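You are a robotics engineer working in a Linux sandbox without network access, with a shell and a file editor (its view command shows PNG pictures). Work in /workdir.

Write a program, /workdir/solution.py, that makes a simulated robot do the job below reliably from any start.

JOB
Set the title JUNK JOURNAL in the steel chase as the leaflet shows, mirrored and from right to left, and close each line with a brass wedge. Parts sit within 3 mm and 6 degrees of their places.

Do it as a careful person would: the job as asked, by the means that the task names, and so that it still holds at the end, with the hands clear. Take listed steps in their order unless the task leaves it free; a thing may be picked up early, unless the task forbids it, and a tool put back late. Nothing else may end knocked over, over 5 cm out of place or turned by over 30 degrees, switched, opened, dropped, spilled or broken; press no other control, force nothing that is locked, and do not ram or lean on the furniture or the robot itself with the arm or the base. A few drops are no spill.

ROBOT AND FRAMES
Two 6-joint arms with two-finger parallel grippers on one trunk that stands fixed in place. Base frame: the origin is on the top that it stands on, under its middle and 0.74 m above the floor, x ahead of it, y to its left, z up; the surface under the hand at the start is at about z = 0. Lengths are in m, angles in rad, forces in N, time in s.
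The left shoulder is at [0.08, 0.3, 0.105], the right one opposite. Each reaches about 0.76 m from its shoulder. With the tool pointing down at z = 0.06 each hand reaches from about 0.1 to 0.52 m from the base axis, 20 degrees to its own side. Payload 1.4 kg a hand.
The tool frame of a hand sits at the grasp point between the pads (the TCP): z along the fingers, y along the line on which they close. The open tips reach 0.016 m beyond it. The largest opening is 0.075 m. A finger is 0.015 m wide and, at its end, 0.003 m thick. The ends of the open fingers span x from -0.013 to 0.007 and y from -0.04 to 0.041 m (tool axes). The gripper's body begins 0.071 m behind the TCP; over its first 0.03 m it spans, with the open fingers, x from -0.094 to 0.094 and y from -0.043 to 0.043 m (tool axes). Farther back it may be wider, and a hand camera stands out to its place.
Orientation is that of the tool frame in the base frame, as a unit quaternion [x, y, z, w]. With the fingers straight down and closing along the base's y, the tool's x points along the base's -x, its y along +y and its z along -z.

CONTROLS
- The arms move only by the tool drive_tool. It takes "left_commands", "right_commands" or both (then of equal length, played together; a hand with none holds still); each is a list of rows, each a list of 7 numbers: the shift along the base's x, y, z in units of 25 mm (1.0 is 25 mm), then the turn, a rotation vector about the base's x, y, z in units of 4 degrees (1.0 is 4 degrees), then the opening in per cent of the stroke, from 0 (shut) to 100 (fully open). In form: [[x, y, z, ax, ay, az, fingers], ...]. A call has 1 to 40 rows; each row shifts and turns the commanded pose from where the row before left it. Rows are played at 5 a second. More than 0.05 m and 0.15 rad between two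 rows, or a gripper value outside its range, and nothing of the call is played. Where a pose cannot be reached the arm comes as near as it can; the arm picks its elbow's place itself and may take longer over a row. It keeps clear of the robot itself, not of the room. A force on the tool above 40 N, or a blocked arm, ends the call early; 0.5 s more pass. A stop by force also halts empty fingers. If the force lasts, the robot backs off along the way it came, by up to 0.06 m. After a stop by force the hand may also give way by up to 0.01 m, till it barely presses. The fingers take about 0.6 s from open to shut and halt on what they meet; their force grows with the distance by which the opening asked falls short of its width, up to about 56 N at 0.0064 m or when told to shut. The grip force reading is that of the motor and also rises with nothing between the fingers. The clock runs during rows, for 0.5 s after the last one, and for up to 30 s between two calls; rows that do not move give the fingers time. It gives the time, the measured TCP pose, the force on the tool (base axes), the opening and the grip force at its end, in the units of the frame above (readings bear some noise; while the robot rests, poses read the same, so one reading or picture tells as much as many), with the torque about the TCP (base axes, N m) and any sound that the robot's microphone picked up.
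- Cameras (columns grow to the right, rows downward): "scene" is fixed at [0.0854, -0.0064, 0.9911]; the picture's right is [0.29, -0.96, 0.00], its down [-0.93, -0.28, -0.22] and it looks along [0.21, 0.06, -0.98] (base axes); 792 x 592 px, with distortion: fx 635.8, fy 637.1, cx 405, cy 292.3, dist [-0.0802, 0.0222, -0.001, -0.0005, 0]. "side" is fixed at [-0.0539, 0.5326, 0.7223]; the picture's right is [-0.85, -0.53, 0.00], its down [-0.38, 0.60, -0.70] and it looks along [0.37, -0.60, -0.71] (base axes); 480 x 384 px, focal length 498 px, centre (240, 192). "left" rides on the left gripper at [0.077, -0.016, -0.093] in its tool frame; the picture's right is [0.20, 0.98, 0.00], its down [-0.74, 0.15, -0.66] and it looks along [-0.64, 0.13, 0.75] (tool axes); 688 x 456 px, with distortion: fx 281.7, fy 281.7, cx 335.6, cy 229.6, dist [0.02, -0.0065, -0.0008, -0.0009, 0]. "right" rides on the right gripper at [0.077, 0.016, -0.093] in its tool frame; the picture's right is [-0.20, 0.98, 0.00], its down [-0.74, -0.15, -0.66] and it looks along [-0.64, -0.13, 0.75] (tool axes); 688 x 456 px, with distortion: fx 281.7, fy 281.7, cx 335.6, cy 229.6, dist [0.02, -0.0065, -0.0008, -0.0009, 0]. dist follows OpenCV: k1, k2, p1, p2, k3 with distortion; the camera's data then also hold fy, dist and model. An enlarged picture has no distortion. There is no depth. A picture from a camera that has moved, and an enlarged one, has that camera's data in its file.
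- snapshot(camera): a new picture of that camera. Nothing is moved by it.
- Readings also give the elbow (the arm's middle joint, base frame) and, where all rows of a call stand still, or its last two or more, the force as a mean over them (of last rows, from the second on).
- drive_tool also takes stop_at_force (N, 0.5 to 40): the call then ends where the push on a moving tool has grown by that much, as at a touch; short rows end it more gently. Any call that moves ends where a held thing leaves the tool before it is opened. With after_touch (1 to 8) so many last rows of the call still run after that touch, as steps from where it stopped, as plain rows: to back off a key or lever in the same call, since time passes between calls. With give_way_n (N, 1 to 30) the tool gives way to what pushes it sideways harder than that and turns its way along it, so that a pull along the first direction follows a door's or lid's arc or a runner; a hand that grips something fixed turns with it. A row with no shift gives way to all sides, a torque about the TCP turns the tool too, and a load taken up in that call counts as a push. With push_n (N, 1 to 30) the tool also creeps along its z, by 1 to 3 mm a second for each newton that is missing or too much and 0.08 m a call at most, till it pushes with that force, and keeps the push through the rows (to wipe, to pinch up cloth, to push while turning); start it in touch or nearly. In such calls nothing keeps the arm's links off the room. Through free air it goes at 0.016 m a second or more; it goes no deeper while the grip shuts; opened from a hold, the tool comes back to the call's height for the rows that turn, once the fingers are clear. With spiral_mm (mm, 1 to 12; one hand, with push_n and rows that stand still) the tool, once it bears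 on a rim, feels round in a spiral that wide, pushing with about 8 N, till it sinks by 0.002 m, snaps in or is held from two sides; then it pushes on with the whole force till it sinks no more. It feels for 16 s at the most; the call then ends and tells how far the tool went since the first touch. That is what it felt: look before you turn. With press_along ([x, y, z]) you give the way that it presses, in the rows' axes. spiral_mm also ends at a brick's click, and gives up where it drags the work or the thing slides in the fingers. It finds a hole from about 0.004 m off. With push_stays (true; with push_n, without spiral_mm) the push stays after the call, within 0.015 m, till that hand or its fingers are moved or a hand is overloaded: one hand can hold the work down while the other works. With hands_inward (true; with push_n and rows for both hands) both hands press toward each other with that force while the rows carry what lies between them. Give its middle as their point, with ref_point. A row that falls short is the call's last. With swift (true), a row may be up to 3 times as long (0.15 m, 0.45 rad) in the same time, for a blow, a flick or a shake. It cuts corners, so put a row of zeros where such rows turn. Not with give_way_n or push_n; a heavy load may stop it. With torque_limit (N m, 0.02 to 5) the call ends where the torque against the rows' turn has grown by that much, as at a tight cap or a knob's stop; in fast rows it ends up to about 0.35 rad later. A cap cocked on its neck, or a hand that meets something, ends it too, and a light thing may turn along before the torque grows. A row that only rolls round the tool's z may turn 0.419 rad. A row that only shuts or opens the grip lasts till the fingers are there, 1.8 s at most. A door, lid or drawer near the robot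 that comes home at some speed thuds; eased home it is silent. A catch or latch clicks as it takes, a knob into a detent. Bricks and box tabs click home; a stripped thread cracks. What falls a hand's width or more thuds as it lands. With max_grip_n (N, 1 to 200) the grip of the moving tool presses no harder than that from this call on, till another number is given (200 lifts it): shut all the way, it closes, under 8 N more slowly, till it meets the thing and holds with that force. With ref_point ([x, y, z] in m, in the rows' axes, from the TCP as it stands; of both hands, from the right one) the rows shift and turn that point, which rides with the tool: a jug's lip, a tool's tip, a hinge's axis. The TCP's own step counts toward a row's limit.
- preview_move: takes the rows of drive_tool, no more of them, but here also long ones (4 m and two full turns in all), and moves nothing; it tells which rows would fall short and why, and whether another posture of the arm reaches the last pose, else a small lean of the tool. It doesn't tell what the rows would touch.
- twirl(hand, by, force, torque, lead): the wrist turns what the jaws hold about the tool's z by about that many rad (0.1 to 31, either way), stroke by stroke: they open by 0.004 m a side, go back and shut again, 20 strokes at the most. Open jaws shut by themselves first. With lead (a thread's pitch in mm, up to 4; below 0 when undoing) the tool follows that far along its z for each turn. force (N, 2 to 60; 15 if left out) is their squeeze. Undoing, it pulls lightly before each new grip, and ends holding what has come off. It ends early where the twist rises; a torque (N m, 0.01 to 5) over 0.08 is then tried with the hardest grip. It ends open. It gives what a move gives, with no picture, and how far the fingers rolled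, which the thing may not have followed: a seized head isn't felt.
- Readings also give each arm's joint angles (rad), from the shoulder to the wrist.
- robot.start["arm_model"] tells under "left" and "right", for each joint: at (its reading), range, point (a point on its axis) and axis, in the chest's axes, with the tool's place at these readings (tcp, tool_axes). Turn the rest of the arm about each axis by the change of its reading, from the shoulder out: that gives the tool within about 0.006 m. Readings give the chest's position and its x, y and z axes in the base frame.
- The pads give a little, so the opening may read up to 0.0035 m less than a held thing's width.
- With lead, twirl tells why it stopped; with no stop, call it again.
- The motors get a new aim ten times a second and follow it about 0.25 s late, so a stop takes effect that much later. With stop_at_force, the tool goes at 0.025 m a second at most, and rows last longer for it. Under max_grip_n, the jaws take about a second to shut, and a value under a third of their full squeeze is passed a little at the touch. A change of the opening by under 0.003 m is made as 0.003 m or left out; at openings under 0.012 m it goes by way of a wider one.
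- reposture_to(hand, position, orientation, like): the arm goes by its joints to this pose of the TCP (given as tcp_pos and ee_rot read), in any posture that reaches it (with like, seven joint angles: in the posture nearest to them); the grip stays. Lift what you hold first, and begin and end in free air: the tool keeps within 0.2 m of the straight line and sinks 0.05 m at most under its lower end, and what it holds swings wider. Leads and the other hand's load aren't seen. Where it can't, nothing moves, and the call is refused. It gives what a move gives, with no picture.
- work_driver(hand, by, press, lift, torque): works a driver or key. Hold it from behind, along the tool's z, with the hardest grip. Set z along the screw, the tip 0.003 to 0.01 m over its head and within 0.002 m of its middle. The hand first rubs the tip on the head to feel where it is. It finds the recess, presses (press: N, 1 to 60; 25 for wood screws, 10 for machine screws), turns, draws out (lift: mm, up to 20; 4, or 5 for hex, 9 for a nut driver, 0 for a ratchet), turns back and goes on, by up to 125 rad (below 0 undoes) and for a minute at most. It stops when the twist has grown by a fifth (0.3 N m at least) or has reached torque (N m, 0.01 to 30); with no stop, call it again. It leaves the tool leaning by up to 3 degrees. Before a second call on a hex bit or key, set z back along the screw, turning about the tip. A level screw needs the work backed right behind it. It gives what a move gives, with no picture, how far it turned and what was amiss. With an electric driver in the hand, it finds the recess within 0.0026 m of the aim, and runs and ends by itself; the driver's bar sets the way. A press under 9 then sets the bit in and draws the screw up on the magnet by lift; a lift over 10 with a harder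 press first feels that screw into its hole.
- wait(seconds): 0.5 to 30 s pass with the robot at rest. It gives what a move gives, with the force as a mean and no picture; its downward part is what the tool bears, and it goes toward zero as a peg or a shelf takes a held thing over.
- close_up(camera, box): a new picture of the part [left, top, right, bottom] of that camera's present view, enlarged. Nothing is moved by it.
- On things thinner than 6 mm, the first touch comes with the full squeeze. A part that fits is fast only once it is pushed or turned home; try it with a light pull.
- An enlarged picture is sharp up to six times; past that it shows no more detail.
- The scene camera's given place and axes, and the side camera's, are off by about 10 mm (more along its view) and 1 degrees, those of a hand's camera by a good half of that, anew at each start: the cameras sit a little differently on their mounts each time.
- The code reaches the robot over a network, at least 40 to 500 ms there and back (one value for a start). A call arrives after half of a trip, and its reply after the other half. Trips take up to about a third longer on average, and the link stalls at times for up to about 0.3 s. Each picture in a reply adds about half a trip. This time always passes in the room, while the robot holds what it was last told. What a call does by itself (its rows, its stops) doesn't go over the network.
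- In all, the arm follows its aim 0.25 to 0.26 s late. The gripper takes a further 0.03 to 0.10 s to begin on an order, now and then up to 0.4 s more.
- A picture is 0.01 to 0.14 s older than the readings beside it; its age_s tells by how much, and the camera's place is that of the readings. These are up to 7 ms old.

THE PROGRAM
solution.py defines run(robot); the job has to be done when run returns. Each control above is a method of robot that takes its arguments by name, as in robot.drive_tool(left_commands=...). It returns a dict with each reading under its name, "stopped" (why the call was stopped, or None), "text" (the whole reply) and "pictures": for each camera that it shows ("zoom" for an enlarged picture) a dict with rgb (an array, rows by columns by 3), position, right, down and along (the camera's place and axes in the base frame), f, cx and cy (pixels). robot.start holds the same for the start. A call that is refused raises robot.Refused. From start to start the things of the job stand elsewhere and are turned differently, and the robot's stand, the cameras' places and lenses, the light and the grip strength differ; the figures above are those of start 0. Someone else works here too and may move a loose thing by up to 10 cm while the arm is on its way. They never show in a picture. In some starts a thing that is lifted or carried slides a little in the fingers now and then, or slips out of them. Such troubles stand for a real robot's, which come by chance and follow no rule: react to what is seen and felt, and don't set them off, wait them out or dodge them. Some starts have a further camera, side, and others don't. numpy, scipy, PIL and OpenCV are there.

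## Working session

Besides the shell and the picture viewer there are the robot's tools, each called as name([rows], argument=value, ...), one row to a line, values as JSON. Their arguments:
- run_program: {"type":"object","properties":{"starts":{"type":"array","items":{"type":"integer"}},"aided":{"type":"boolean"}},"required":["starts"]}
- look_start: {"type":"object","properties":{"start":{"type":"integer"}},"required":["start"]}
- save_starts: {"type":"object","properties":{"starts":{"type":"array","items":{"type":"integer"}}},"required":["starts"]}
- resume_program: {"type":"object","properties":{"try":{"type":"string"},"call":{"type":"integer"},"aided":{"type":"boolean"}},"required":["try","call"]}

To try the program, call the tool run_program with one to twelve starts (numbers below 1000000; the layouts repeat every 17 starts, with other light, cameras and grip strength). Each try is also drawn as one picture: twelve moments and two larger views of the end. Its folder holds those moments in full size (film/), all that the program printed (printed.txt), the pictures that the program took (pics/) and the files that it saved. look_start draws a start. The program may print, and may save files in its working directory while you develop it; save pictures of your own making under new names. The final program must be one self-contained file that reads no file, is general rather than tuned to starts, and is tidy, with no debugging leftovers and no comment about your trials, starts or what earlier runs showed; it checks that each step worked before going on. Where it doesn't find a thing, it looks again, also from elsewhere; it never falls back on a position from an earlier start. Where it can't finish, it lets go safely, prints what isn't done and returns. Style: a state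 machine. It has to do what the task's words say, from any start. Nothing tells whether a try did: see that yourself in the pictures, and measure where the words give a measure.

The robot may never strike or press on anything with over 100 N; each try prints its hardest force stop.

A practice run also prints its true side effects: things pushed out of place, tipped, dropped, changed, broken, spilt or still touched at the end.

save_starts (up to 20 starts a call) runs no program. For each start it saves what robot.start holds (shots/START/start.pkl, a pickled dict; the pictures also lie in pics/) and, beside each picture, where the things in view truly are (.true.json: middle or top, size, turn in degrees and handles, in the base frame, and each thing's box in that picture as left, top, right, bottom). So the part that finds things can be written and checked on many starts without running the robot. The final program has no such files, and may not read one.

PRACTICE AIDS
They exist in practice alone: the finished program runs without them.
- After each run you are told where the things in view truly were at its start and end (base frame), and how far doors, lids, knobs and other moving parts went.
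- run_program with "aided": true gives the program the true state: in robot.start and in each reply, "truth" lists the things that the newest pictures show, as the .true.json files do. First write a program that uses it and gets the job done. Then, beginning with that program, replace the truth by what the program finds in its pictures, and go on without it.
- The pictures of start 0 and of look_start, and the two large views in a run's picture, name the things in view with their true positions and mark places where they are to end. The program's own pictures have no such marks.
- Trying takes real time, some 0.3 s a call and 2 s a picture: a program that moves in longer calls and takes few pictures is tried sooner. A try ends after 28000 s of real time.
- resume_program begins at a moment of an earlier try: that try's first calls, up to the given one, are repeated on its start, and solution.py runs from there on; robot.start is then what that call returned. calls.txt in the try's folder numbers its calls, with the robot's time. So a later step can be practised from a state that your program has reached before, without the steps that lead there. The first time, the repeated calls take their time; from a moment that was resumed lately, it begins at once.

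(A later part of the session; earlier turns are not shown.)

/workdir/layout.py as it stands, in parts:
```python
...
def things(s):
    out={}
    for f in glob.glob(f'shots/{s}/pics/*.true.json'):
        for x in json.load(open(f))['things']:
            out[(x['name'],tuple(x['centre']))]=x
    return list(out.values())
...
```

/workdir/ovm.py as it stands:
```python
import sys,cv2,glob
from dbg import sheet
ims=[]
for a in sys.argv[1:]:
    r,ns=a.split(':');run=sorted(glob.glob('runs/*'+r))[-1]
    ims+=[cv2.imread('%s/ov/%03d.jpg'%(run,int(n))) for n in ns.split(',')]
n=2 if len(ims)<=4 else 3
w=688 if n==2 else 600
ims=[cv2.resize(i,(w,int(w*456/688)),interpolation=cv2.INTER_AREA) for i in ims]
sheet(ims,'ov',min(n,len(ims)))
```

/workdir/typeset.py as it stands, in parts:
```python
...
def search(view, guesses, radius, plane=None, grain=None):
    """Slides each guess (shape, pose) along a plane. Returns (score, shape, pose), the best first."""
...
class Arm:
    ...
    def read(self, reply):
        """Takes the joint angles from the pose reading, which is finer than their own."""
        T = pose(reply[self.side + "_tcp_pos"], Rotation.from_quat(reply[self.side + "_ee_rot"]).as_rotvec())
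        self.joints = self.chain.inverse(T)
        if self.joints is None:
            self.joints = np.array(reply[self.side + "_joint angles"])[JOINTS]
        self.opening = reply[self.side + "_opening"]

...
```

```bash
cd /workdir && awk '$1>660 && $1<800' runs/023_start113/log.txt | cut -c1-230 | head -120
```

```text
 663.6    settle err [ 0.1 -0.2 -0.3  0.  -0.2  0.1] F [-1.4  1.2 -0.9]
 663.6    pic 140 grasp W 0.97/1.00 call 341
 663.6 part [ 162.4 -387.8    0.2    3.     0.8  179.3] hold err [-0.6 -0.   0.1 -0.7 -0.1 -0.7] TRUE wed [0.163, -0.386, 0.011] yaw 180.0 tilt 0
 665.5    grip 24.4 force 57.7
 665.5 == carry 12 right cpu 42 call 342
 667.6    move err [ 0.7 -0.2 -1.3  0.2 -0.6  0.1] F [-0.3 -0.8 -1. ]
 671.8    pic 141 carry C 0.99/0.42 N 0.87/0.92 call 345
 671.8 chase True [ 387.3 -310.8   -0.2   -0.6    0.5  -87.3] ekf [ 388.3 -310.5  -87.5] off [ -0.8   4.1 -10.9   9.1 -30.1 -74.2]
 671.8 held [ 0.6 -0.3 -0.1 -0.   0.2  0. ] kept 0.81/0.65 best 0.81  open 24.4 TRUE wed [0.35, -0.241, 0.06] yaw -88.0 tilt 2
 671.8    pic 142 carry hW 0.81/0.65 call 346
 671.8 == line_up 12 right cpu 42 call 346
 678.8    settle err [-0.2  1.  -2.2  0.1 -0.3  0.1] F [-0.3 -0.3 -0.4]
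 678.8 held [ 0.6 -0.3 -0.1 -0.   0.2  0. ] kept 0.96/0.39 TRUE wed [0.354, -0.241, 0.03] yaw -87.0 tilt 1
 678.8    pic 143 line_up A 0.98/0.73 L 0.96/0.76 call 348
 678.8 seating [-73.7 -30.8  17.1  -0.1   0.3   0.2] aim [-71.8 -30.6  19.5]
 682.8    settle err [-1.2  0.  -1.4 -0.2 -0.2 -0.3] F [-0.8 -0.2 -0.9]
 682.8 held [ 0.6 -0.3 -0.1 -0.   0.2  0. ] kept 0.96/0.43 TRUE wed [0.353, -0.242, 0.031] yaw -87.0 tilt 1
 682.8    pic 144 line_up A 0.98/0.78 hW 0.96/0.43 call 350
 682.8 seating [-72.3 -31.7  18.3  -0.5   0.3   0.2] aim [-71.8 -30.6  19.5]
 686.6    settle err [-0.4 -0.1 -0.9 -0.2 -0.  -0. ] F [-0.6 -0.4 -1.2]
 686.6 held [ 0.6 -0.3 -0.1 -0.   0.2  0. ] kept 0.96/0.43 TRUE wed [0.354, -0.243, 0.031] yaw -88.0 tilt 1
 686.6    pic 145 line_up hW 0.96/0.43 A 0.87/0.80 call 352
 686.6 seating [-71.6 -31.1  18.6  -0.2   0.1   0.1] aim [-71.8 -30.6  19.5]
 686.6 == lower 12 right cpu 43 call 352
 691.5    settle err [-0.1 -0.5  1.2  0.3 -0.1  0.1] F [-0.8 -0.8 -1.3]
 691.5 held [ 0.6 -0.3 -0.1 -0.   0.2  0. ] kept 0.74/0.23 TRUE wed [0.354, -0.244, 0.021] yaw -88.0 tilt 1
 691.5    pic 146 lower A 0.87/0.79 L 0.81/0.50 call 354
 691.5 seating [-71.8 -30.7   8.4   0.2   0.2  -0.1] aim [-71.5 -30.6   7. ]
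 691.5 == release 12 right cpu 43 call 354
 693.5    grip 33.4 force 0.1
 695.4    move err [ 0.9 -0.6  0.4  0.2 -0.1  0. ] F [-0.1 -0.2 -0.6]
 695.4    seat N [ 1.  -0.4 -0.2] 0.82/0.38
 695.4    seat K [ 1.3 -0.5 -0.1] 0.72/0.80
 695.4    seat A [ 1.7 -0.2 -0.3] 0.87/0.89
 695.4    seat L [ 1.2 -0.2 -0.3] 0.78/0.55
 695.4    seat W [ 1.6 -0.5 -4.8] 0.72/0.50
 695.4    pic 147 release C 0.97/0.28 A 0.87/0.89 call 357
 695.4 == inspect None right cpu 43 call 357
 697.2    move err [ 0.9 -0.4  0.4  0.1 -0.2  0.2] F [-0.1 -0.1 -0.8]
 701.9    grip 74.5 force 0.1
 701.9    pic 148 inspect C 0.98/0.53 call 361
 701.9 chase True [ 388.3 -311.5   -0.5    0.1    0.2  -87.7] ekf [ 388.3 -310.7  -87.5] off [ -0.2   3.7 -10.9   9.1 -30.1 -74.5]
 701.9    seat J [ 0.8  0.2 -0.2] 0.81/0.86
 701.9    seat U [ 0.9 -0.  -0.5] 0.93/0.76
 701.9    seat N [ 1.2  0.2 -0.1] 0.79/0.80
 701.9    seat K [ 1.4 -0.   0.2] 0.80/0.78
 701.9    seat W [1.5 0.  0.5] 0.97/0.47
 701.9    seat J [ 0.8 -0.  -0.2] 0.80/0.75
 701.9    seat O [ 0.8  0.1 -0.5] 0.82/0.77
 701.9    seat U [ 1.1  0.1 -0.9] 0.80/0.77
 701.9    seat R [ 1.4 -0.1 -0.2] 0.79/0.78
 701.9    seat N [ 1.6  0.7 -0.2] 0.73/0.78
 701.9    seat A [ 1.8  0.1 -0.1] 0.76/0.72
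 701.9    seat L [ 1.5  0.1 -3.5] 0.65/0.74
 701.9    seat W [ 1.8 -0.3 -0.1] 0.81/0.58
 706.4    pic 149 inspect C 0.77/0.52 J 0.81/0.86 U 0.93/0.76 call 362
 706.4    pic 150 inspect C 0.94/0.59 call 364
 706.4 chase True [ 387.4 -311.7   -0.6   -0.1    0.3  -87.8] ekf [ 388.2 -310.9  -87.6] off [  0.5   2.9 -10.7   8.9 -30.  -74. ]
 706.4    seat J [ 0.8 -0.4 -0.1] 0.85/0.80
 706.4    seat U [ 0.9 -0.5 -0.5] 0.88/0.76
 706.4    seat N [ 1.2 -0.4 -0.2] 0.80/0.78
 706.4    seat K [ 1.5 -0.6  0.1] 0.68/0.77
 706.4    seat W [ 1.9 -0.9  0.4] 0.92/0.54
 706.4    seat J None 0.75/0.27
 706.4    seat O [ 0.9 -0.2 -0.1] 0.67/0.80
 706.4    seat U [ 1.1 -0.3 -0.7] 0.70/0.86
 706.4    seat R [ 1.5 -0.5 -0.6] 0.80/0.86
 706.4    seat N [ 1.7  0.3 -0.5] 0.79/0.80
 706.4    seat A [ 1.8 -0.4 -0.4] 0.85/0.87
 706.4    seat L [ 2.1 -0.5 -0.6] 0.78/0.80
 706.4    seat W [ 2.6 -1.1 -4.4] 0.81/0.37
 713.0    pic 151 inspect C 0.99/0.54 J 0.85/0.80 U 0.88/0.76 call 365
 713.0    pic 152 inspect C 0.91/0.52 call 367
 713.0 chase True [ 388.4 -311.    -0.8   -0.5    0.3  -87.8] ekf [ 388.5 -310.8  -87.5] off [  0.4   2.3 -10.9   8.4 -30.3 -75.6]
 713.0    seat J [ 0.2 -0.2 -0.3] 0.87/0.74
 713.0    seat U [ 0.6 -0.4 -0.1] 0.70/0.76
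 713.0    seat N [ 0.8 -0.3 -0.2] 0.80/0.79
 713.0    seat K [ 1.1 -0.5  0. ] 0.82/0.77
 713.0    seat W [ 1.3 -0.7  0.2] 0.87/0.88
 713.0    seat J [ 0.1 -0.3  1.7] 0.89/0.55
 713.0    seat O [ 0.3 -0.2 -1.1] 0.86/0.77
 713.0    seat U [ 0.6 -0.3 -0.5] 0.85/0.76
 713.0    seat R [ 1.  -0.5 -0.1] 0.83/0.84
 713.0    seat N [ 1.2  0.3 -0.4] 0.86/0.81
 713.0    seat A [ 1.5 -0.5 -0.3] 0.84/0.88
 713.0    seat L [ 1.7 -0.6 -0.2] 0.81/0.72
 713.0    seat W None 1.00/0.20
 718.9    pic 153 inspect C 0.90/0.52 J 0.89/0.55 U 0.85/0.76 call 368
 718.9    pic 154 inspect C 0.92/0.63 call 370
 718.9 chase True [ 389.1 -312.8    0.8   -1.    -0.1  -87.6] ekf [ 388.2 -310.9  -87.5] off [  0.3  -0.2  -5.7   6.9 -30.4 -77.2]
 718.9    seat J [ 1.1 -1.   0. ] 0.77/0.79
 718.9    seat U [ 1.3 -1.1 -1. ] 0.89/0.76
 718.9    seat N [ 1.6 -0.8 -0.3] 0.81/0.78
 718.9    seat K [ 1.8 -0.9  0.2] 0.76/0.77
 718.9    seat W [ 2.1 -1.   0.7] 0.94/0.64
 718.9    seat J [ 1.  -0.9 -0.6] 0.79/0.83
 718.9    seat O [ 1.4 -0.8 -0.3] 0.73/0.88
 718.9    seat U [ 1.5 -0.8 -1.4] 0.85/0.76
 718.9    seat R [ 1.9 -0.9 -0.8] 0.82/0.77
 718.9    seat N [ 2.1 -0.2 -0.4] 0.81/0.79
 718.9    seat A [ 2.2 -0.8 -0.4] 0.86/0.76
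 718.9    seat L [ 2.4 -0.8 -0.8] 0.74/0.73
 718.9    seat W [ 2.7 -0.7  0.8] 0.92/0.55
 718.9 PRINT inspect: a part doesn't sit in its place
 718.9    pic 155 inspect C 0.95/0.68 J 0.79/0.83 U 0.89/0.76 call 371
 718.9 == choose 12 right cpu 47 call 371
 718.9 PLAN W right cost 0.0 final from [ 355.4 -245.4    8.5   -0.7    0.1  -87.6] hold [   0.5    0.   -26.2   -0.    -0.  -180. ] open 41
 718.9 == approach 12 right cpu 47 call 373
 728.9    pic 156 approach W 0.74/0.74 call 375
 728.9 part [ 353.8 -258.2   12.7   -1.1   -0.4  -86.7] hold err [-10.5   0.2 -37.7   0.4  -0.7   1.8] TRUE  l  [0.355, -0.26, 0.019] yaw -88.0 tilt 0
 728.9 == grasp 12 right cpu 47 call 375
 730.6    move err [-0.5 -1.4  1.3 -0.1  0.1  0.3] F [0.  0.2 0.7]
 735.6    settle err [-0.1 -1.3  0.6  0.1  0.2  0.2] F [-0.4  0.   0.3]
 735.6 PRINT grasp: W isn't where it was seen
 735.6    pic 157 grasp W 0.50/0.50 call 378
 735.6 == survey 12 right cpu 47 call 378
 737.6    move err [-0.8 -0.8 -1.1  0.3 -0.1 -0. ] F [-1.2  0.2 -1. ]
 745.2    pic 158 survey C 0.98/0.73 call 381
 745.2    pic 159 survey  call 382
 745.2    pic 160 survey W 0.36/1.00 call 383
```

```bash
cd /workdir; ls start0 start0/pics; cat shots/0/pics/000_scene.true.json 2>/dev/null | head -40
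```

```text
start0:
pics

start0/pics:
000_left.json
000_left.png
000_right.json
000_right.png
000_scene.json
000_scene.png
000_side.json
000_side.png
{"time_s": 0.0, "things": [{"name": "type chase", "centre": [0.361, 0.056, 0.008], "size": [0.21, 0.125, 0.016], "yaw": 1.0, "tilt": 0, "foot_top_z": [0.0, 0.016], "box": [361, 178, 473, 321]}, {"name": "letter j block", "centre": [0.373, -0.313, 0.012], "size": [0.016, 0.025, 0.023], "yaw": -57.0, "tilt": 0, "foot_top_z": [0.0, 0.023], "box": [632, 298, 651, 318]}, {"name": "letter u block", "centre": [0.355, 0.183, 0.012], "size": [0.02, 0.025, 0.023], "yaw": -147.0, "tilt": 0, "foot_top_z": [0.0, 0.023], "box": [332, 219, 351, 238]}, {"name": "letter n block", "centre": [0.397, -0.059, 0.012], "size": [0.022, 0.025, 0.023], "yaw": -43.0, "tilt": 0, "foot_top_z": [0.0, 0.023], "box": [483, 237, 504, 260]}, {"name": "letter k block", "centre": [0.31, 0.289, 0.012], "size": [0.021, 0.025, 0.023], "yaw": -47.0, "tilt": 0, "foot_top_z": [0.0, 0.023], "box": [262, 225, 281, 247]}, {"name": "brass wedge", "centre": [0.179, -0.142, 0.011], "size": [0.014, 0.025, 0.022], "yaw": 94.0, "tilt": 0, "foot_top_z": [0.0, 0.022], "box": [501, 385, 514, 404]}, {"name": "letter j block", "centre": [0.21, 0.116, 0.012], "size": [0.016, 0.025, 0.023], "yaw": 79.0, "tilt": 0, "foot_top_z": [0.0, 0.023], "box": [344, 315, 362, 337]}, {"name": "letter o block", "centre": [0.373, -0.217, 0.012], "size": [0.023, 0.025, 0.023], "yaw": 9.0, "tilt": 0, "foot_top_z": [0.0, 0.023], "box": [574, 281, 595, 300]}, {"name": "letter u block", "centre": [0.203, -0.023, 0.012], "size": [0.02, 0.025, 0.023], "yaw": 81.0, "tilt": 0, "foot_top_z": [0.0, 0.023], "box": [427, 346, 447, 368]}, {"name": "letter r block", "centre": [0.261, 0.28, 0.012], "size": [0.018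, 0.025, 0.023], "yaw": 139.0, "tilt": 0, "foot_top_z": [0.0, 0.023], "box": [256, 255, 276, 277]}, {"name": "letter n block", "centre": [0.503, 0.004, 0.012], "size": [0.022, 0.025, 0.023], "yaw": 144.0, "tilt": 0, "foot_top_z": [0.0, 0.023], "box": [463, 166, 484, 190]}, {"name": "letter a block", "centre": [0.455, -0.064, 0.012], "size": [0.024, 0.025, 0.023], "yaw": 63.0, "tilt": 0, "foot_top_z": [0.0, 0.023], "box": [494, 204, 517, 229]}, {"name": "letter l block", "centre": [0.488, -0.143, 0.012], "size": [0.017, 0.025, 0.023], "yaw": 89.0, "tilt": 0, "foot_top_z": [0.0, 0.023], "box": [549, 201, 566, 222]}, {"name": "brass wedge", "centre": [0.269, -0.196, 0.011], "size": [0.014, 0.025, 0.022], "yaw": -58.0, "tilt": 0, "foot_top_z": [0.0, 0.022], "box": [548, 339, 564, 358]}, {"name": "purple ticket pack", "centre": [0.257, 0.345, 0.007], "size": [0.032, 0.064, 0.014], "yaw": -87.0, "tilt": 0, "foot_top_z": [0.0, 0.014], "box": [212, 235, 245, 279]}, {"name": "green ticket pack", "centre": [0.257, 0.419, 0.007], "size": [0.032, 0.064, 0.014], "yaw": -94.0, "tilt": 0, "foot_top_z": [0.0, 0.014]}]}
```

View /workdir/runs/023_start113/film.png

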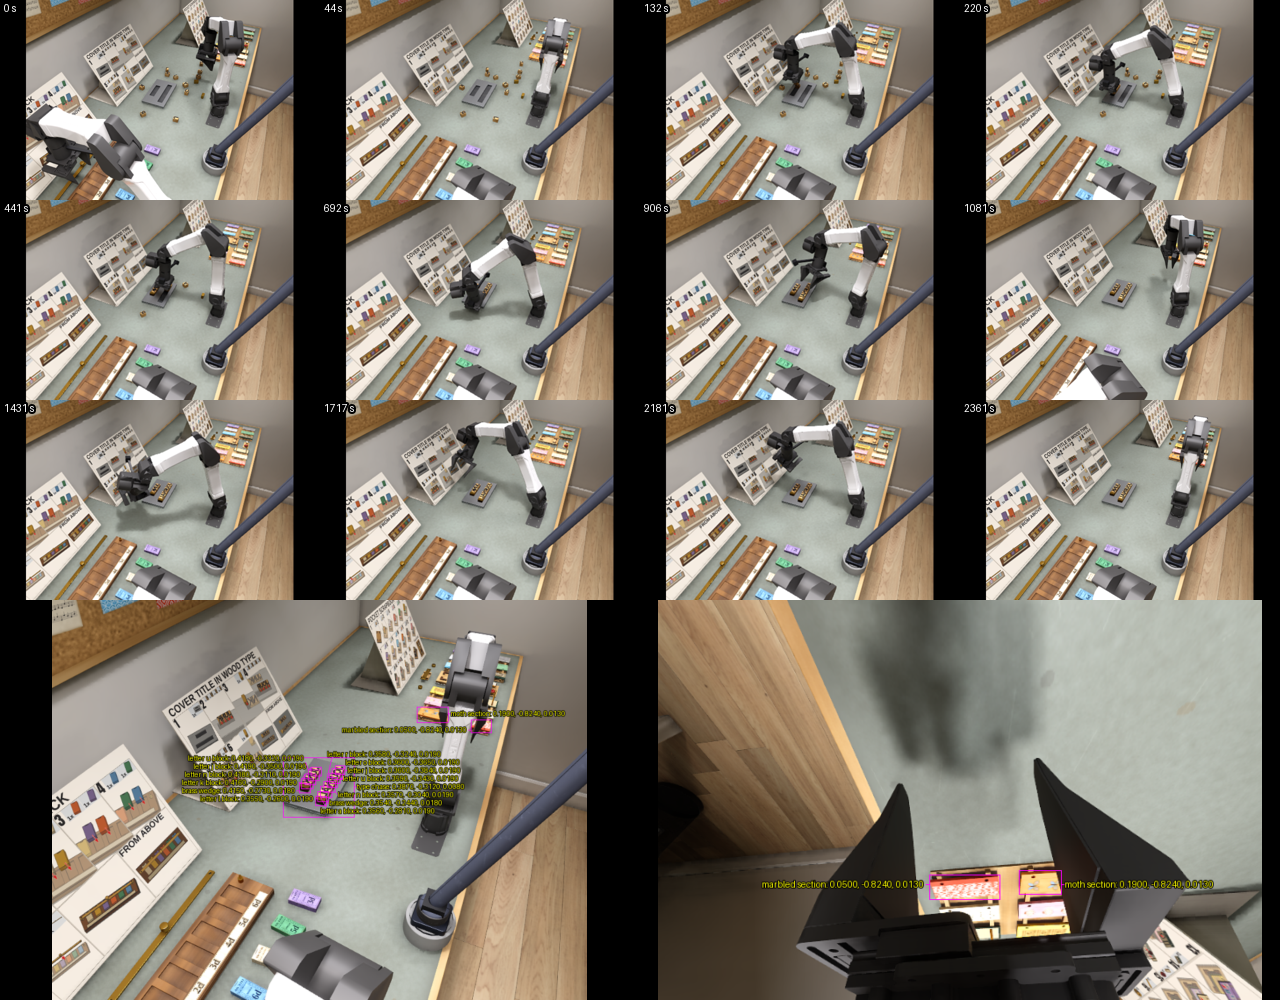

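```bash
cd /workdir && cat > why.py <<'E'
import re,sys,glob,numpy as np,layout,collections
def arr(s): return np.array([float(v) for v in re.findall(r'-?\d+\.?\d*',s)])
PX=dict(enumerate([38.6,20.6,-0.4,-22,-39.6,70.25,50.4,28.7,9.5,-10.9,-34.3,-55.4,-71.25]))
for f in sorted(glob.glob('runs/%s*/log.txt'%sys.argv[1])):
    s=int(re.search(r'start(\d+)',f).group(1));C=[x for x in layout.things(s%17) if 'chase' in x['name']][0]
    a=np.radians(C['yaw']);R=np.array([[np.cos(a),np.sin(a)],[-np.sin(a),np.cos(a)]])
    L=open(f).read().split('\n');print('==',s,'yaw',C['yaw'])
    for i,l in enumerate(L):
        if '== release' in l:
            k=int(l.split()[3]);j=i+1
            while '==' not in L[j]: j+=1
            if '== inspect' in L[j] and (k!=12 or True):
                seat=[x for x in L[i:j] if ' seat ' in x]
                tr=[x for x in L[:i] if 'TRUE' in x][-1];m=re.search(r'TRUE (...) \[(.*?)\] yaw (\S+) tilt (\d+)',tr);p=R@(arr(m.group(2))[:2]-C['centre'][:2])*1e3
                sg=[x for x in L[:i] if ' seating ' in x][-1];v=arr(re.search(r'seating \[(.*?)\]',sg).group(1))
                pl=[x for x in L[:i] if 'PLAN' in x][-1];h=arr(re.search(r'hold \[(.*?)\]',pl).group(1))
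                e=j+1
                while '==' not in L[e]: e+=1
                bad=any('PRINT' in x for x in L[j:e])
                if k==12 and not bad: continue
                print(l.split()[0],'place',k,'BAD' if bad else 'ok ','true dx %.1f seen dx %.1f'%(p[0]-PX[k],v[0]-PX[k]),'rel:',seat[-1].split('seat')[1] if seat else 'nochase','hold',h[[0,3,4,5]])
E
python why.py 023
```

```text
== 113 yaw -87.0
691.5 place 12 BAD true dx 1.6 seen dx -0.5 rel:  W [ 1.6 -0.5 -4.8] 0.72/0.50 hold [   5.6   31.3    0.  -177.3]
== 115 yaw 1.0
236.5 place 3 BAD true dx -2.5 seen dx -1.2 rel:  K [-2.7 -0.2  0.1] 0.69/1.00 hold [  3.9   0.  -10.    0. ]
407.0 place 5 ok  true dx -0.7 seen dx -0.2 rel:  J [-3.2  0.9 -0.4] 0.79/0.90 hold [  6.4   0.  -20.    0. ]
538.8 place 7 ok  true dx -1.2 seen dx -0.2 rel:  U [-2.8 -0.1 -0.6] 0.77/1.00 hold [  5.2   0.  -20.    0. ]
639.2 place 8 BAD true dx -2.0 seen dx 0.5 rel:  R [-2.8 -1.1 -0.4] 0.62/0.98 hold [  5.2   0.  -20.    0. ]
740.6 place 9 ok  true dx -0.6 seen dx 0.3 rel:  N [-2.3  0.   0.4] 0.73/1.00 hold [  3.3   0.  -10.    0. ]
844.6 place 10 BAD true dx -2.2 seen dx -1.1 rel:  A [-3.1 -0.6  0.7] 0.82/1.00 hold [  3.2   0.  -10.    0. ]
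== 116 yaw -87.0
403.4 place 6 BAD true dx -2.9 seen dx -1.0 rel:  O [-2.3  0.3  0.3] 0.92/1.00 hold [  3.2   0.  -10.    0. ]
== 118 yaw -96.0
293.7 place 4 ok  true dx 1.3 seen dx -0.1 rel:  W [ 2.2 -0.4  0.6] 0.70/0.42 hold [  -1.2  -31.3   -0.  -177.3]
569.9 place 8 ok  true dx -2.3 seen dx -0.4 rel:  R [-2.2  0.2  0.3] 0.79/1.00 hold [  5.1   0.  -10.    0. ]
832.7 place 12 BAD true dx 2.0 seen dx -0.5 rel:  W [ 2.6 -0.  -0.1] 1.00/0.42 hold [  -0.3  -15.7   -0.  -179.3]
== 120 yaw 172.0
350.0 place 4 ok  true dx 1.1 seen dx -0.8 rel:  W None 0.98/0.28 hold [  -1.2  -31.3   -0.  -177.3]
920.2 place 12 BAD true dx 1.7 seen dx -0.5 rel:  W [ 2.3  0.8 -0.4] 0.79/0.42 hold [  -1.2  -31.3   -0.  -177.3]
2174.1 place 12 BAD true dx 1.7 seen dx 0.0 rel:  W None 0.88/0.28 hold [  -1.2  -31.3   -0.  -177.3]
2267.4 place 12 BAD true dx 0.8 seen dx 0.8 rel:  W [2.7 0.7 3. ] 0.75/0.42 hold [  -1.2  -31.3   -0.  -177.3]
== 122 yaw -91.0
== 123 yaw -99.0
678.6 place 12 BAD true dx 2.1 seen dx -1.5 rel:  W [ 0.6  0.1 -0.4] 0.92/0.42 hold [   0.5   -0.    -0.  -180. ]
== 124 yaw -88.0
1032.5 place 11 ok  true dx -1.7 seen dx -1.2 rel:  L [-2.3 -0.6  0.5] 0.65/1.00 hold [  5.7   0.  -10.    0. ]
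1129.0 place 12 BAD true dx 2.1 seen dx -0.8 rel:  W None 1.00/0.30 hold [  -0.3  -15.7   -0.  -179.3]
== 126 yaw -89.0
722.8 place 11 BAD true dx 1.8 seen dx -1.4 rel:  L [ 2.1 -0.4 -2.6] 0.78/0.55 hold [  -2.7  -31.3   -0.  -177.3]
== 127 yaw -89.0
175.2 place 1 BAD true dx -3.1 seen dx -1.0 rel:  U [-2.2 -0.2  0.1] 0.80/1.00 hold [  4.5   0.  -10.    0. ]
429.0 place 4 ok  true dx 2.1 seen dx -1.6 rel:  W None 0.77/0.27 hold [  -0.3  -15.7   -0.  -179.3]
== 128 yaw -88.0
1485.0 place 9 ok  true dx -1.1 seen dx 0.7 rel:  N [-2.1  0.4  1.6] 0.63/0.98 hold [  7.3   0.  -30.    0. ]
== 129 yaw -88.0
867.8 place 9 BAD true dx -4.2 seen dx -0.1 rel:  N [-2.9  0.3  0.3] 0.78/0.98 hold [  7.3   0.  -30.    0. ]
```

```bash
cd /workdir && awk '$1>895 && $1<1380' runs/023_start120/log.txt | grep -v -E "seat [A-Z] |pic .* (survey|examine)|move err|== (examine|choose)" | cut -c1-200 | awk '!/LOOSE/ || NR%8==0' | head -130
```

```text
 896.2    settle err [ 0.7  0.3  2.  -0.  -0.4  0.1] F [-0.6  0.5 -1.3]
 896.2    pic 170 grasp W 0.92/1.00 call 415
 896.2 part [355.1 -83.2   2.5  -0.1   0.2 120.3] hold err [-0.2  0.4 -1.1 -0.2 -0.3  0.2] TRUE wed [0.358, -0.081, 0.011] yaw -60.0 tilt 0
 898.3    grip 24.5 force 57.1
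 898.3 == carry 12 left cpu 51 call 416
 902.8    pic 171 carry L 0.94/0.50 N 0.84/0.60 call 419
 902.8 chase True [399.2  37.6  -0.1   0.    0.6 172.2] ekf [398.8  37.8 172. ] off [ -8.1  -0.1   5.    9.2 -25.9 -54.5]
 902.8 held [-0.  -0.5  1.   0.  -0.  -0. ] kept 0.83/0.69 best 0.83  open 24.5 TRUE wed [0.477, 0.055, 0.054] yaw -9.0 tilt 1
 902.8    pic 172 carry hW 0.83/0.69 call 420
 902.8 == line_up 12 left cpu 53 call 420
 911.1    settle err [-2.4  1.1 -2.4  0.   0.5  0.1] F [-2.4  1.7 -1.1]
 911.1 held [-0.  -0.5  1.   0.  -0.  -0. ] kept 1.00/0.26 TRUE wed [0.474, 0.06, 0.028] yaw -8.0 tilt 1
 911.1    pic 173 line_up hW 1.00/0.26 A 0.81/0.67 call 422
 911.1 seating [-71.5 -32.9  16.    0.3  -0.3   0.1] aim [-71.8 -30.4  19.5]
 915.2    settle err [-0.  -0.1 -1.5  0.   0.1 -0.1] F [ 1.5 -1.1 -0.2]
 915.2 held [-0.  -0.5  1.   0.  -0.  -0. ] kept 1.00/0.26 TRUE wed [0.474, 0.057, 0.029] yaw -8.0 tilt 1
 915.2    pic 174 line_up hW 1.00/0.26 A 0.78/0.68 call 424
 915.2 seating [-71.7 -29.8  17.4   0.1  -0.1   0. ] aim [-71.8 -30.4  19.5]
 915.2 == lower 12 left cpu 53 call 424
 920.2    settle err [-0.5 -0.8  1.4 -0.1 -0.2 -0.2] F [ 2.  -0.2  0.3]
 920.2 held [-0.  -0.5  1.   0.  -0.  -0. ] kept 0.93/0.19 TRUE wed [0.474, 0.057, 0.02] yaw -8.0 tilt 0
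 920.2    pic 175 lower N 0.79/0.48 hW 0.93/0.19 call 426
 920.2 seating [-71.8 -29.9   8.7   0.2   0.2   0.2] aim [-71.5 -30.4   7. ]
 920.2 == release 12 left cpu 53 call 426
 922.3    grip 33.4 force 0.1
 924.5    pic 176 release C 0.89/0.25 N 0.83/0.52 call 429
 924.5 == inspect None left cpu 54 call 429
 933.2    grip 74.5 force 0.1
 933.2    pic 177 inspect C 0.97/0.57 call 433
 933.2 chase True [399.3  36.8  -1.9   0.1  -0.3 171.9] ekf [399.1  37.4 172. ] off [ -8.7  -0.2   3.6   9.  -27.2 -54.5]
 939.1    pic 178 inspect C 0.98/0.58 J 0.93/0.55 U 0.84/0.84 call 434
 939.1    pic 179 inspect C 0.82/0.60 call 436
 939.1 chase True [399.6  36.8  -0.1  -0.    0.1 171.8] ekf [399.2  37.3 172. ] off [ -8.8  -0.2   3.8   9.2 -27.1 -54.3]
 946.7    pic 180 inspect C 0.87/0.56 J 0.84/0.79 U 0.86/0.62 call 437
 946.7    pic 181 inspect C 0.96/0.63 call 439
 946.7 chase True [399.   37.2  -0.   -0.3  -0.2 172.1] ekf [399.   37.3 172. ] off [ -9.   -0.2   3.9   9.5 -27.3 -54.5]
 953.0    pic 182 inspect C 0.93/0.59 J 0.94/0.64 U 0.77/0.78 call 440
 953.0    pic 183 inspect C 0.88/0.56 call 442
 953.0 chase True [400.3  35.1   1.3   0.1   0.4 172. ] ekf [399.   37.1 172. ] off [ -9.   -1.1   6.9   8.6 -27.7 -53.1]
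 953.0 PRINT inspect: a part doesn't sit in its place
 953.0    pic 184 inspect C 0.97/0.53 J 0.81/0.86 U 0.77/0.79 call 443
 953.0 PLAN L left cost 0.4 final from [457.2  58.1   9.4   0.1   0.3 172.1] hold [  -1.9    0.   -27.1  -15.7   -0.  -179.3] open 41
 953.0 == approach 11 left cpu 59 call 445
 962.2    pic 185 approach L 0.79/0.49 call 447
 962.2 part [455.1  60.7   7.1   0.4  -0.3 172.1] hold err [ -9.2  -3.8 -45.7   0.6  -1.2   0.7] TRUE  l  [0.458, 0.06, 0.019] yaw 172.0 tilt 0
 962.2 == grasp 11 left cpu 59 call 447
 969.1    settle err [-0.3 -0.4  3.8  0.1 -0.3 -0.2] F [ 0.2 -0.7  0.5]
 969.1    pic 186 grasp L 0.73/0.74 call 450
 969.1 part [452.   58.2   9.3   2.2   2.7 169.6] hold err [-2.2  1.4 -1.3 -2.3 -1.4 -2.2] TRUE  l  [0.458, 0.06, 0.019] yaw 172.0 tilt 0
 974.0    settle err [-0.5 -1.2  1.8  0.2 -0.2 -0. ] F [ 1.4 -0.2  0.4]
 974.0    pic 187 grasp L 0.77/0.80 call 452
 974.0 part [450.8  59.3  10.6   3.3  -0.4 172. ] hold err [-0.7 -1.1 -0.5  2.6 -1.   1.9] TRUE  l  [0.458, 0.06, 0.019] yaw 172.0 tilt 0
 976.0    grip 24.5 force 56.8
 976.0 == slide_home 11 left cpu 59 call 453
 980.7    settle err [-4.5  0.9  3.4  0.3  1.   0.4] F [-0.5 -0.2  3. ]
 980.7 held [0.7 0.  0.4 0.  1.  0. ] kept 0.51/0.43 TRUE  l  [0.46, 0.059, 0.019] yaw 172.0 tilt 2
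 980.7    pic 188 slide_home N 0.88/0.71 A 0.86/0.62 call 455
 980.7 seating [-50.8 -30.5  10.7   0.2  -0.8  -0.5] aim [-55.6 -30.4   7. ]
 985.3    settle err [-5.6  0.8  5.3  0.1  1.   0.5] F [-0.3 -0.4  3.1]
 985.3 held [0.7 0.  0.4 0.  1.  0. ] kept 0.52/0.43 TRUE  l  [0.46, 0.059, 0.019] yaw 172.0 tilt 2
 985.3    pic 189 slide_home A 0.88/0.68 N 0.87/0.71 call 457
 985.3 seating [-51.  -30.5  10.8   0.1  -0.9  -0.5] aim [-57.1 -30.4   5.5]
 990.1    settle err [-6.2  1.4  6.8  0.2  0.9  0.4] F [ 0.  -0.8  2.8]
 990.1 held [0.7 0.  0.4 0.  1.  0. ] kept 0.52/0.43 TRUE  l  [0.461, 0.059, 0.019] yaw 172.0 tilt 2
 990.1    pic 190 slide_home N 0.87/0.70 A 0.86/0.68 call 459
 990.1 seating [-51.4 -30.5  10.7   0.1  -0.9  -0.5] aim [-58.6 -30.4   4. ]
 995.1    settle err [-7.8  1.6  8.   0.3  1.   0.2] F [-2.7  1.1  1.7]
 995.1 held [0.7 0.  0.4 0.  1.  0. ] kept 0.52/0.43 TRUE  l  [0.461, 0.059, 0.019] yaw 172.0 tilt 2
 995.1    pic 191 slide_home N 0.87/0.70 A 0.87/0.68 call 461
 995.1 seating [-51.5 -30.5  10.7   0.2  -1.1  -0.3] aim [-60.1 -30.4   2.5]
 995.1 PRINT slide_home: the part doesn't go home
 995.1 == recover 11 left cpu 60 call 461
 997.0    grip 24.5 force 56.7
 997.0 == carry 11 left cpu 60 call 462
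 999.7    pic 192 carry N 0.99/0.78 C 0.88/0.31 call 465
 999.7 chase True [398.8  37.6  -0.9  -0.3  -0.2 171.7] ekf [398.9  37.2 172. ] off [ -9.3  -1.5   7.1   8.7 -27.9 -52.9]
 999.7 held [ 0.6 -0.7  0.3  0.   1.   0. ] kept 0.60/0.64 best 0.60  open 24.5 TRUE  l  [0.467, 0.057, 0.059] yaw 172.0 tilt 3
 999.7    pic 193 carry hL 0.60/0.64 call 466
 999.7 == line_up 11 left cpu 60 call 466
1007.2    settle err [ 0.  -1.  12.6  0.7 -1.2  0.2] F [ 2.3 -0.9  5.3]
1007.2 held [ 0.6 -0.7  0.3  0.   1.   0. ] kept 0.64/0.64 TRUE  l  [0.47, 0.059, 0.041] yaw 172.0 tilt 4
1007.2    pic 194 line_up hL 0.64/0.64 C 0.86/0.17 call 468
1007.2 seating [-61.3 -30.1  32.2   0.5   1.3  -0.5] aim [-59.6 -30.4  19.5]
1007.2 PRINT line_up: the part doesn't come in line with the slot
1007.2 == recover 11 left cpu 60 call 468
1009.0    grip 24.5 force 57.0
1009.0 == carry 11 left cpu 60 call 469
1011.2    pic 195 carry N 0.97/0.78 C 0.89/0.30 call 472
1011.2 chase True [398.3  37.2  -0.6  -0.3   0.1 171.9] ekf [398.8  37.3 172. ] off [ -9.5  -1.7   7.2   8.8 -27.9 -52.9]
1011.2 held [ 0.5 -0.8  0.2 -0.   1.   0. ] kept 0.60/0.64 best 0.60  open 24.5 TRUE  l  [0.468, 0.059, 0.057] yaw 172.0 tilt 3
1011.2    pic 196 carry hL 0.60/0.64 call 473
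1011.2 == line_up 11 left cpu 61 call 473
1018.4    settle err [-0.6 -1.  12.3  0.4 -0.9  0. ] F [-1.   0.7  3.6]
1018.4 held [ 0.5 -0.8  0.2 -0.   1.   0. ] kept 0.68/0.64 TRUE  l  [0.468, 0.059, 0.04] yaw 172.0 tilt 3
1018.4    pic 197 line_up hL 0.68/0.64 C 0.86/0.17 call 475
1018.4 seating [-60.3 -29.9  32.1   0.4   1.   -0.1] aim [-59.6 -30.4  19.5]
1018.4 PRINT line_up: the part doesn't come in line with the slot
1018.4 == recover 11 left cpu 61 call 475
1020.3    grip 24.5 force 56.3
1020.3 == put_aside 11 left cpu 61 call 476
1020.3 == set_down 11 left cpu 61 call 476
1027.5 held [-0.  0. -0. -0.  0.  0.] kept 0.64/0.64 best 0.64  open 24.3 TRUE  l  [0.322, 0.159, 0.054] yaw 61.0 tilt 2
1027.5    pic 198 set_down hL 0.64/0.64 call 479
1033.5    settle err [-0.8 -0.   3.8 -0.1 -0.1 -0.3] F [ 0.2 -0.1  2.9]
1035.2    grip 33.4 force 0.0
1037.3    pic 199 set_down L 0.71/1.00 call 484
1037.3 part [317.8 162.8   0.1   1.2  -0.7  61.6] hold err [ -0.2  -0.5 -24.3  -1.   -1.4   1.7] TRUE  l  [0.321, 0.16, 0.012] yaw 62.0 tilt 0
1037.3 == inspect 11 left cpu 61 call 484
1043.5    grip 74.7 force 0.1
1043.5    pic 200 inspect C 0.98/0.61 call 488
1043.5 chase True [398.   37.3  -0.3  -0.2   0.4 171.7] ekf [398.6  37.4 172. ] off [ -9.6  -1.8   7.3   9.  -27.5 -53. ]
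1047.9    pic 201 inspect C 0.98/0.57 J 0.88/0.65 U 0.78/0.79 call 489
1047.9    pic 202 inspect C 0.95/0.63 call 491
1047.9 chase True [398.6  37.7   0.2  -0.2  -0.2 172.3] ekf [398.5  37.4 172. ] off [ -9.5  -1.6   7.3   9.  -27.7 -53.3]
1054.0    pic 203 inspect C 0.91/0.58 J 0.93/0.65 U 0.75/0.84 call 492
1054.0    pic 204 inspect C 0.83/0.59 call 494
1054.0 chase True [398.8  37.3  -0.    0.2   0.2 172. ] ekf [398.6  37.4 172. ] off [ -9.4  -1.7   7.4   9.  -27.5 -53.4]
1061.2    pic 205 inspect C 0.87/0.55 J 0.82/0.79 U 0.88/0.62 call 495
1061.2    pic 206 inspect C 1.00/0.56 call 497
1061.2 chase True [398.7  37.   -1.4   0.2   0.1 172.1] ekf [398.7  37.3 172. ] off [ -9.6  -2.    6.7   9.  -28.  -53.7]
1061.2 PRINT inspect: a part doesn't sit in its place
1061.2    pic 207 inspect C 1.00/0.59 J 0.94/0.58 U 0.83/0.77 call 498
1061.2 == survey 10 left cpu 66 call 498
1271.8 LOOSE W0(472,56,9|171) L0(318,163,0|61) missing {'A': 1} leads [[584.0, 50.0], [337.0, 177.0], [581.0, 2.0]]
1288.1 PLAN W left cost 4.1 detour to [390.  166.1   0.    0.    0.  120. ] from [472.2  56.    9.4   0.1   0.4 171. ] hold [ -0.   -1.  -26.6  -7.9   7.9  89.8] open 30
1288.1 == approach 10 left cpu 186 call 659
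1300.8    pic 348 approach W 0.92/0.87 call 662
1300.8 part [473.9  58.7   4.4   0.9  -0.7 171.6] hold err [  8.9   4.8 -41.    0.7   0.2   1.5] TRUE wed [0.477, 0.057, 0.018] yaw -8.0 tilt 0
1300.8 == grasp 10 left cpu 186 call 662
1307.6    settle err [-0.2 -0.1  2.2  0.4  0.1  0.1] F [-2.5  1.   0.3]
```

```bash
cd /workdir && awk '$1>1037 && $1<1062' runs/023_start120/log.txt | grep -E "seat [ANW] |pic" | cut -c1-200; grep -E "PLAN|PRINT" runs/023_start120/log.txt | awk '$1>1200' | cut -c1-220; python ovm.py start120:201,203,205,207
```

```text
1037.3    pic 199 set_down L 0.71/1.00 call 484
1043.5    pic 200 inspect C 0.98/0.61 call 488
1043.5    seat N [ 0.7 -0.7 -0.1] 0.82/0.78
1043.5    seat W [ 1.2 -0.  -1.9] 0.80/0.83
1043.5    seat N [ 1.2 -0.5 -0. ] 0.83/0.80
1043.5    seat A None 0.22/0.89
1047.9    pic 201 inspect C 0.98/0.57 J 0.88/0.65 U 0.78/0.79 call 489
1047.9    pic 202 inspect C 0.95/0.63 call 491
1047.9    seat N [ 1.2 -1.2 -0.1] 0.78/0.72
1047.9    seat W [ 1.7 -1.1  1.2] 0.95/0.50
1047.9    seat N [ 1.8 -1.2  0.1] 0.87/0.71
1047.9    seat A None 0.14/0.70
1054.0    pic 203 inspect C 0.91/0.58 J 0.93/0.65 U 0.75/0.84 call 492
1054.0    pic 204 inspect C 0.83/0.59 call 494
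1054.0    seat N [ 2.   0.2 -0.1] 0.83/0.63
1054.0    seat W None 1.00/0.26
1054.0    seat N [ 2.4  0.3 -0.3] 0.71/0.64
1054.0    seat A None 0.16/0.69
1061.2    pic 205 inspect C 0.87/0.55 J 0.82/0.79 U 0.88/0.62 call 495
1061.2    pic 206 inspect C 1.00/0.56 call 497
1061.2    seat N [ 1.1 -0.4 -0.1] 0.70/0.90
1061.2    seat W [ 1.2 -0.   1.1] 0.87/0.70
1061.2    seat N [ 1.7 -0.4  0. ] 0.82/1.00
1061.2    seat A None 0.32/0.78
1061.2    pic 207 inspect C 1.00/0.59 J 0.94/0.58 U 0.83/0.77 call 498
1288.1 PLAN W left cost 4.1 detour to [390.  166.1   0.    0.    0.  120. ] from [472.2  56.    9.4   0.1   0.4 171. ] hold [ -0.   -1.  -26.6  -7.9   7.9  89.8] open 30
1337.3 PLAN A left cost 0.1 final from [331.4 183.1   0.4  -0.4  -0.7  62.3] hold [  -3.2    0.   -27.1  -15.7   -0.  -179.3] open 41
1366.4 PRINT grasp: the fingers don't come down beside A
1498.5 PLAN A left cost 0.4 final from [327.7 180.8  -0.9   0.1   0.6  61.9] hold [  -5.2    0.   -27.4  -31.3   -0.  -177.3] open 41
1525.3 PRINT grasp: the fingers don't come down beside A
1534.4 PLAN A left cost 1.1 final from [342.9 173.2   0.    0.    0.   58.2] hold [  -6.9    0.   -27.2  -46.6   -0.  -173.9] open 33
1585.0 PRINT grasp: the fingers don't come down beside A
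1593.7 PLAN A left cost 3.5 detour to [320.  236.1   0.    0.    0.   60. ] from [338.8 171.5  -1.6  -0.    0.9  58.4] hold [  3.    0.  -26.2   0.    0.    0. ] open 30
1643.9 PRINT grasp: the fingers don't come down beside A
1651.5 PLAN A left cost 4.0 detour to [320.  236.1   0.    0.    0.   60. ] from [340.5 169.5  -0.9   0.4  -0.3  59.1] hold [  3.2   0.  -27.1   0.  -10.    0. ] open 30
1700.5 PRINT grasp: the fingers don't come down beside A
1820.1 PLAN A left cost 4.8 detour to [320.  236.1   0.    0.    0.   60. ] from [341.8 169.6  -0.9   0.2  -0.6  59.5] hold [  5.2   0.  -27.4   0.  -20.    0. ] open 30
1852.3 PRINT grasp: the fingers don't come down beside A
1981.9 PLAN A left cost 4.7 detour to [320.  236.1   0.    0.    0.   60. ] from [343.1 170.7  -0.6   0.2  -0.6  59.5] hold [  -1.1    0.   -26.2   -0.    -0.  -180. ] open 30
2018.8 PLAN A left cost 0.1 final from [317.  237.2   0.4   0.2   0.5  60.5] hold [  -3.2    0.   -27.1  -15.7   -0.  -179.3] open 41
2082.5 PLAN L left cost 0.3 final from [317.8 162.8   0.1   1.2  -0.7  61.6] hold [  -1.9    0.   -27.1  -15.7   -0.  -179.3] open 41
2132.7 PLAN W left cost 1.0 final from [384.4 168.1  -2.    1.    0.6 119.9] hold [  -1.2    0.   -27.4  -31.3   -0.  -177.3] open 41
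2204.8 PRINT inspect: a part doesn't sit in its place
2204.8 PLAN L left cost 0.4 final from [456.8  57.7   9.7   0.2   0.5 171.8] hold [  -1.9    0.   -27.1  -15.7   -0.  -179.3] open 41
2241.2 PLAN W left cost 1.0 final from [471.9  56.2   9.7   0.1   0.5 172.3] hold [  -1.2    0.   -27.4  -31.3   -0.  -177.3] open 41
2299.4 PRINT inspect: a part doesn't sit in its place
2299.4 PLAN L left cost 0.4 final from [456.6  58.8   8.6   0.3   0.4 171.6] hold [  -1.9    0.   -27.1  -15.7   -0.  -179.3] open 41
2333.3 PLAN W left cost 1.0 final from [472.1  56.8   8.5   0.3   0.4 171. ] hold [  -1.2    0.   -27.4  -31.3   -0.  -177.3] open 41
2395.2 PRINT Both lines are set and wedged.
```

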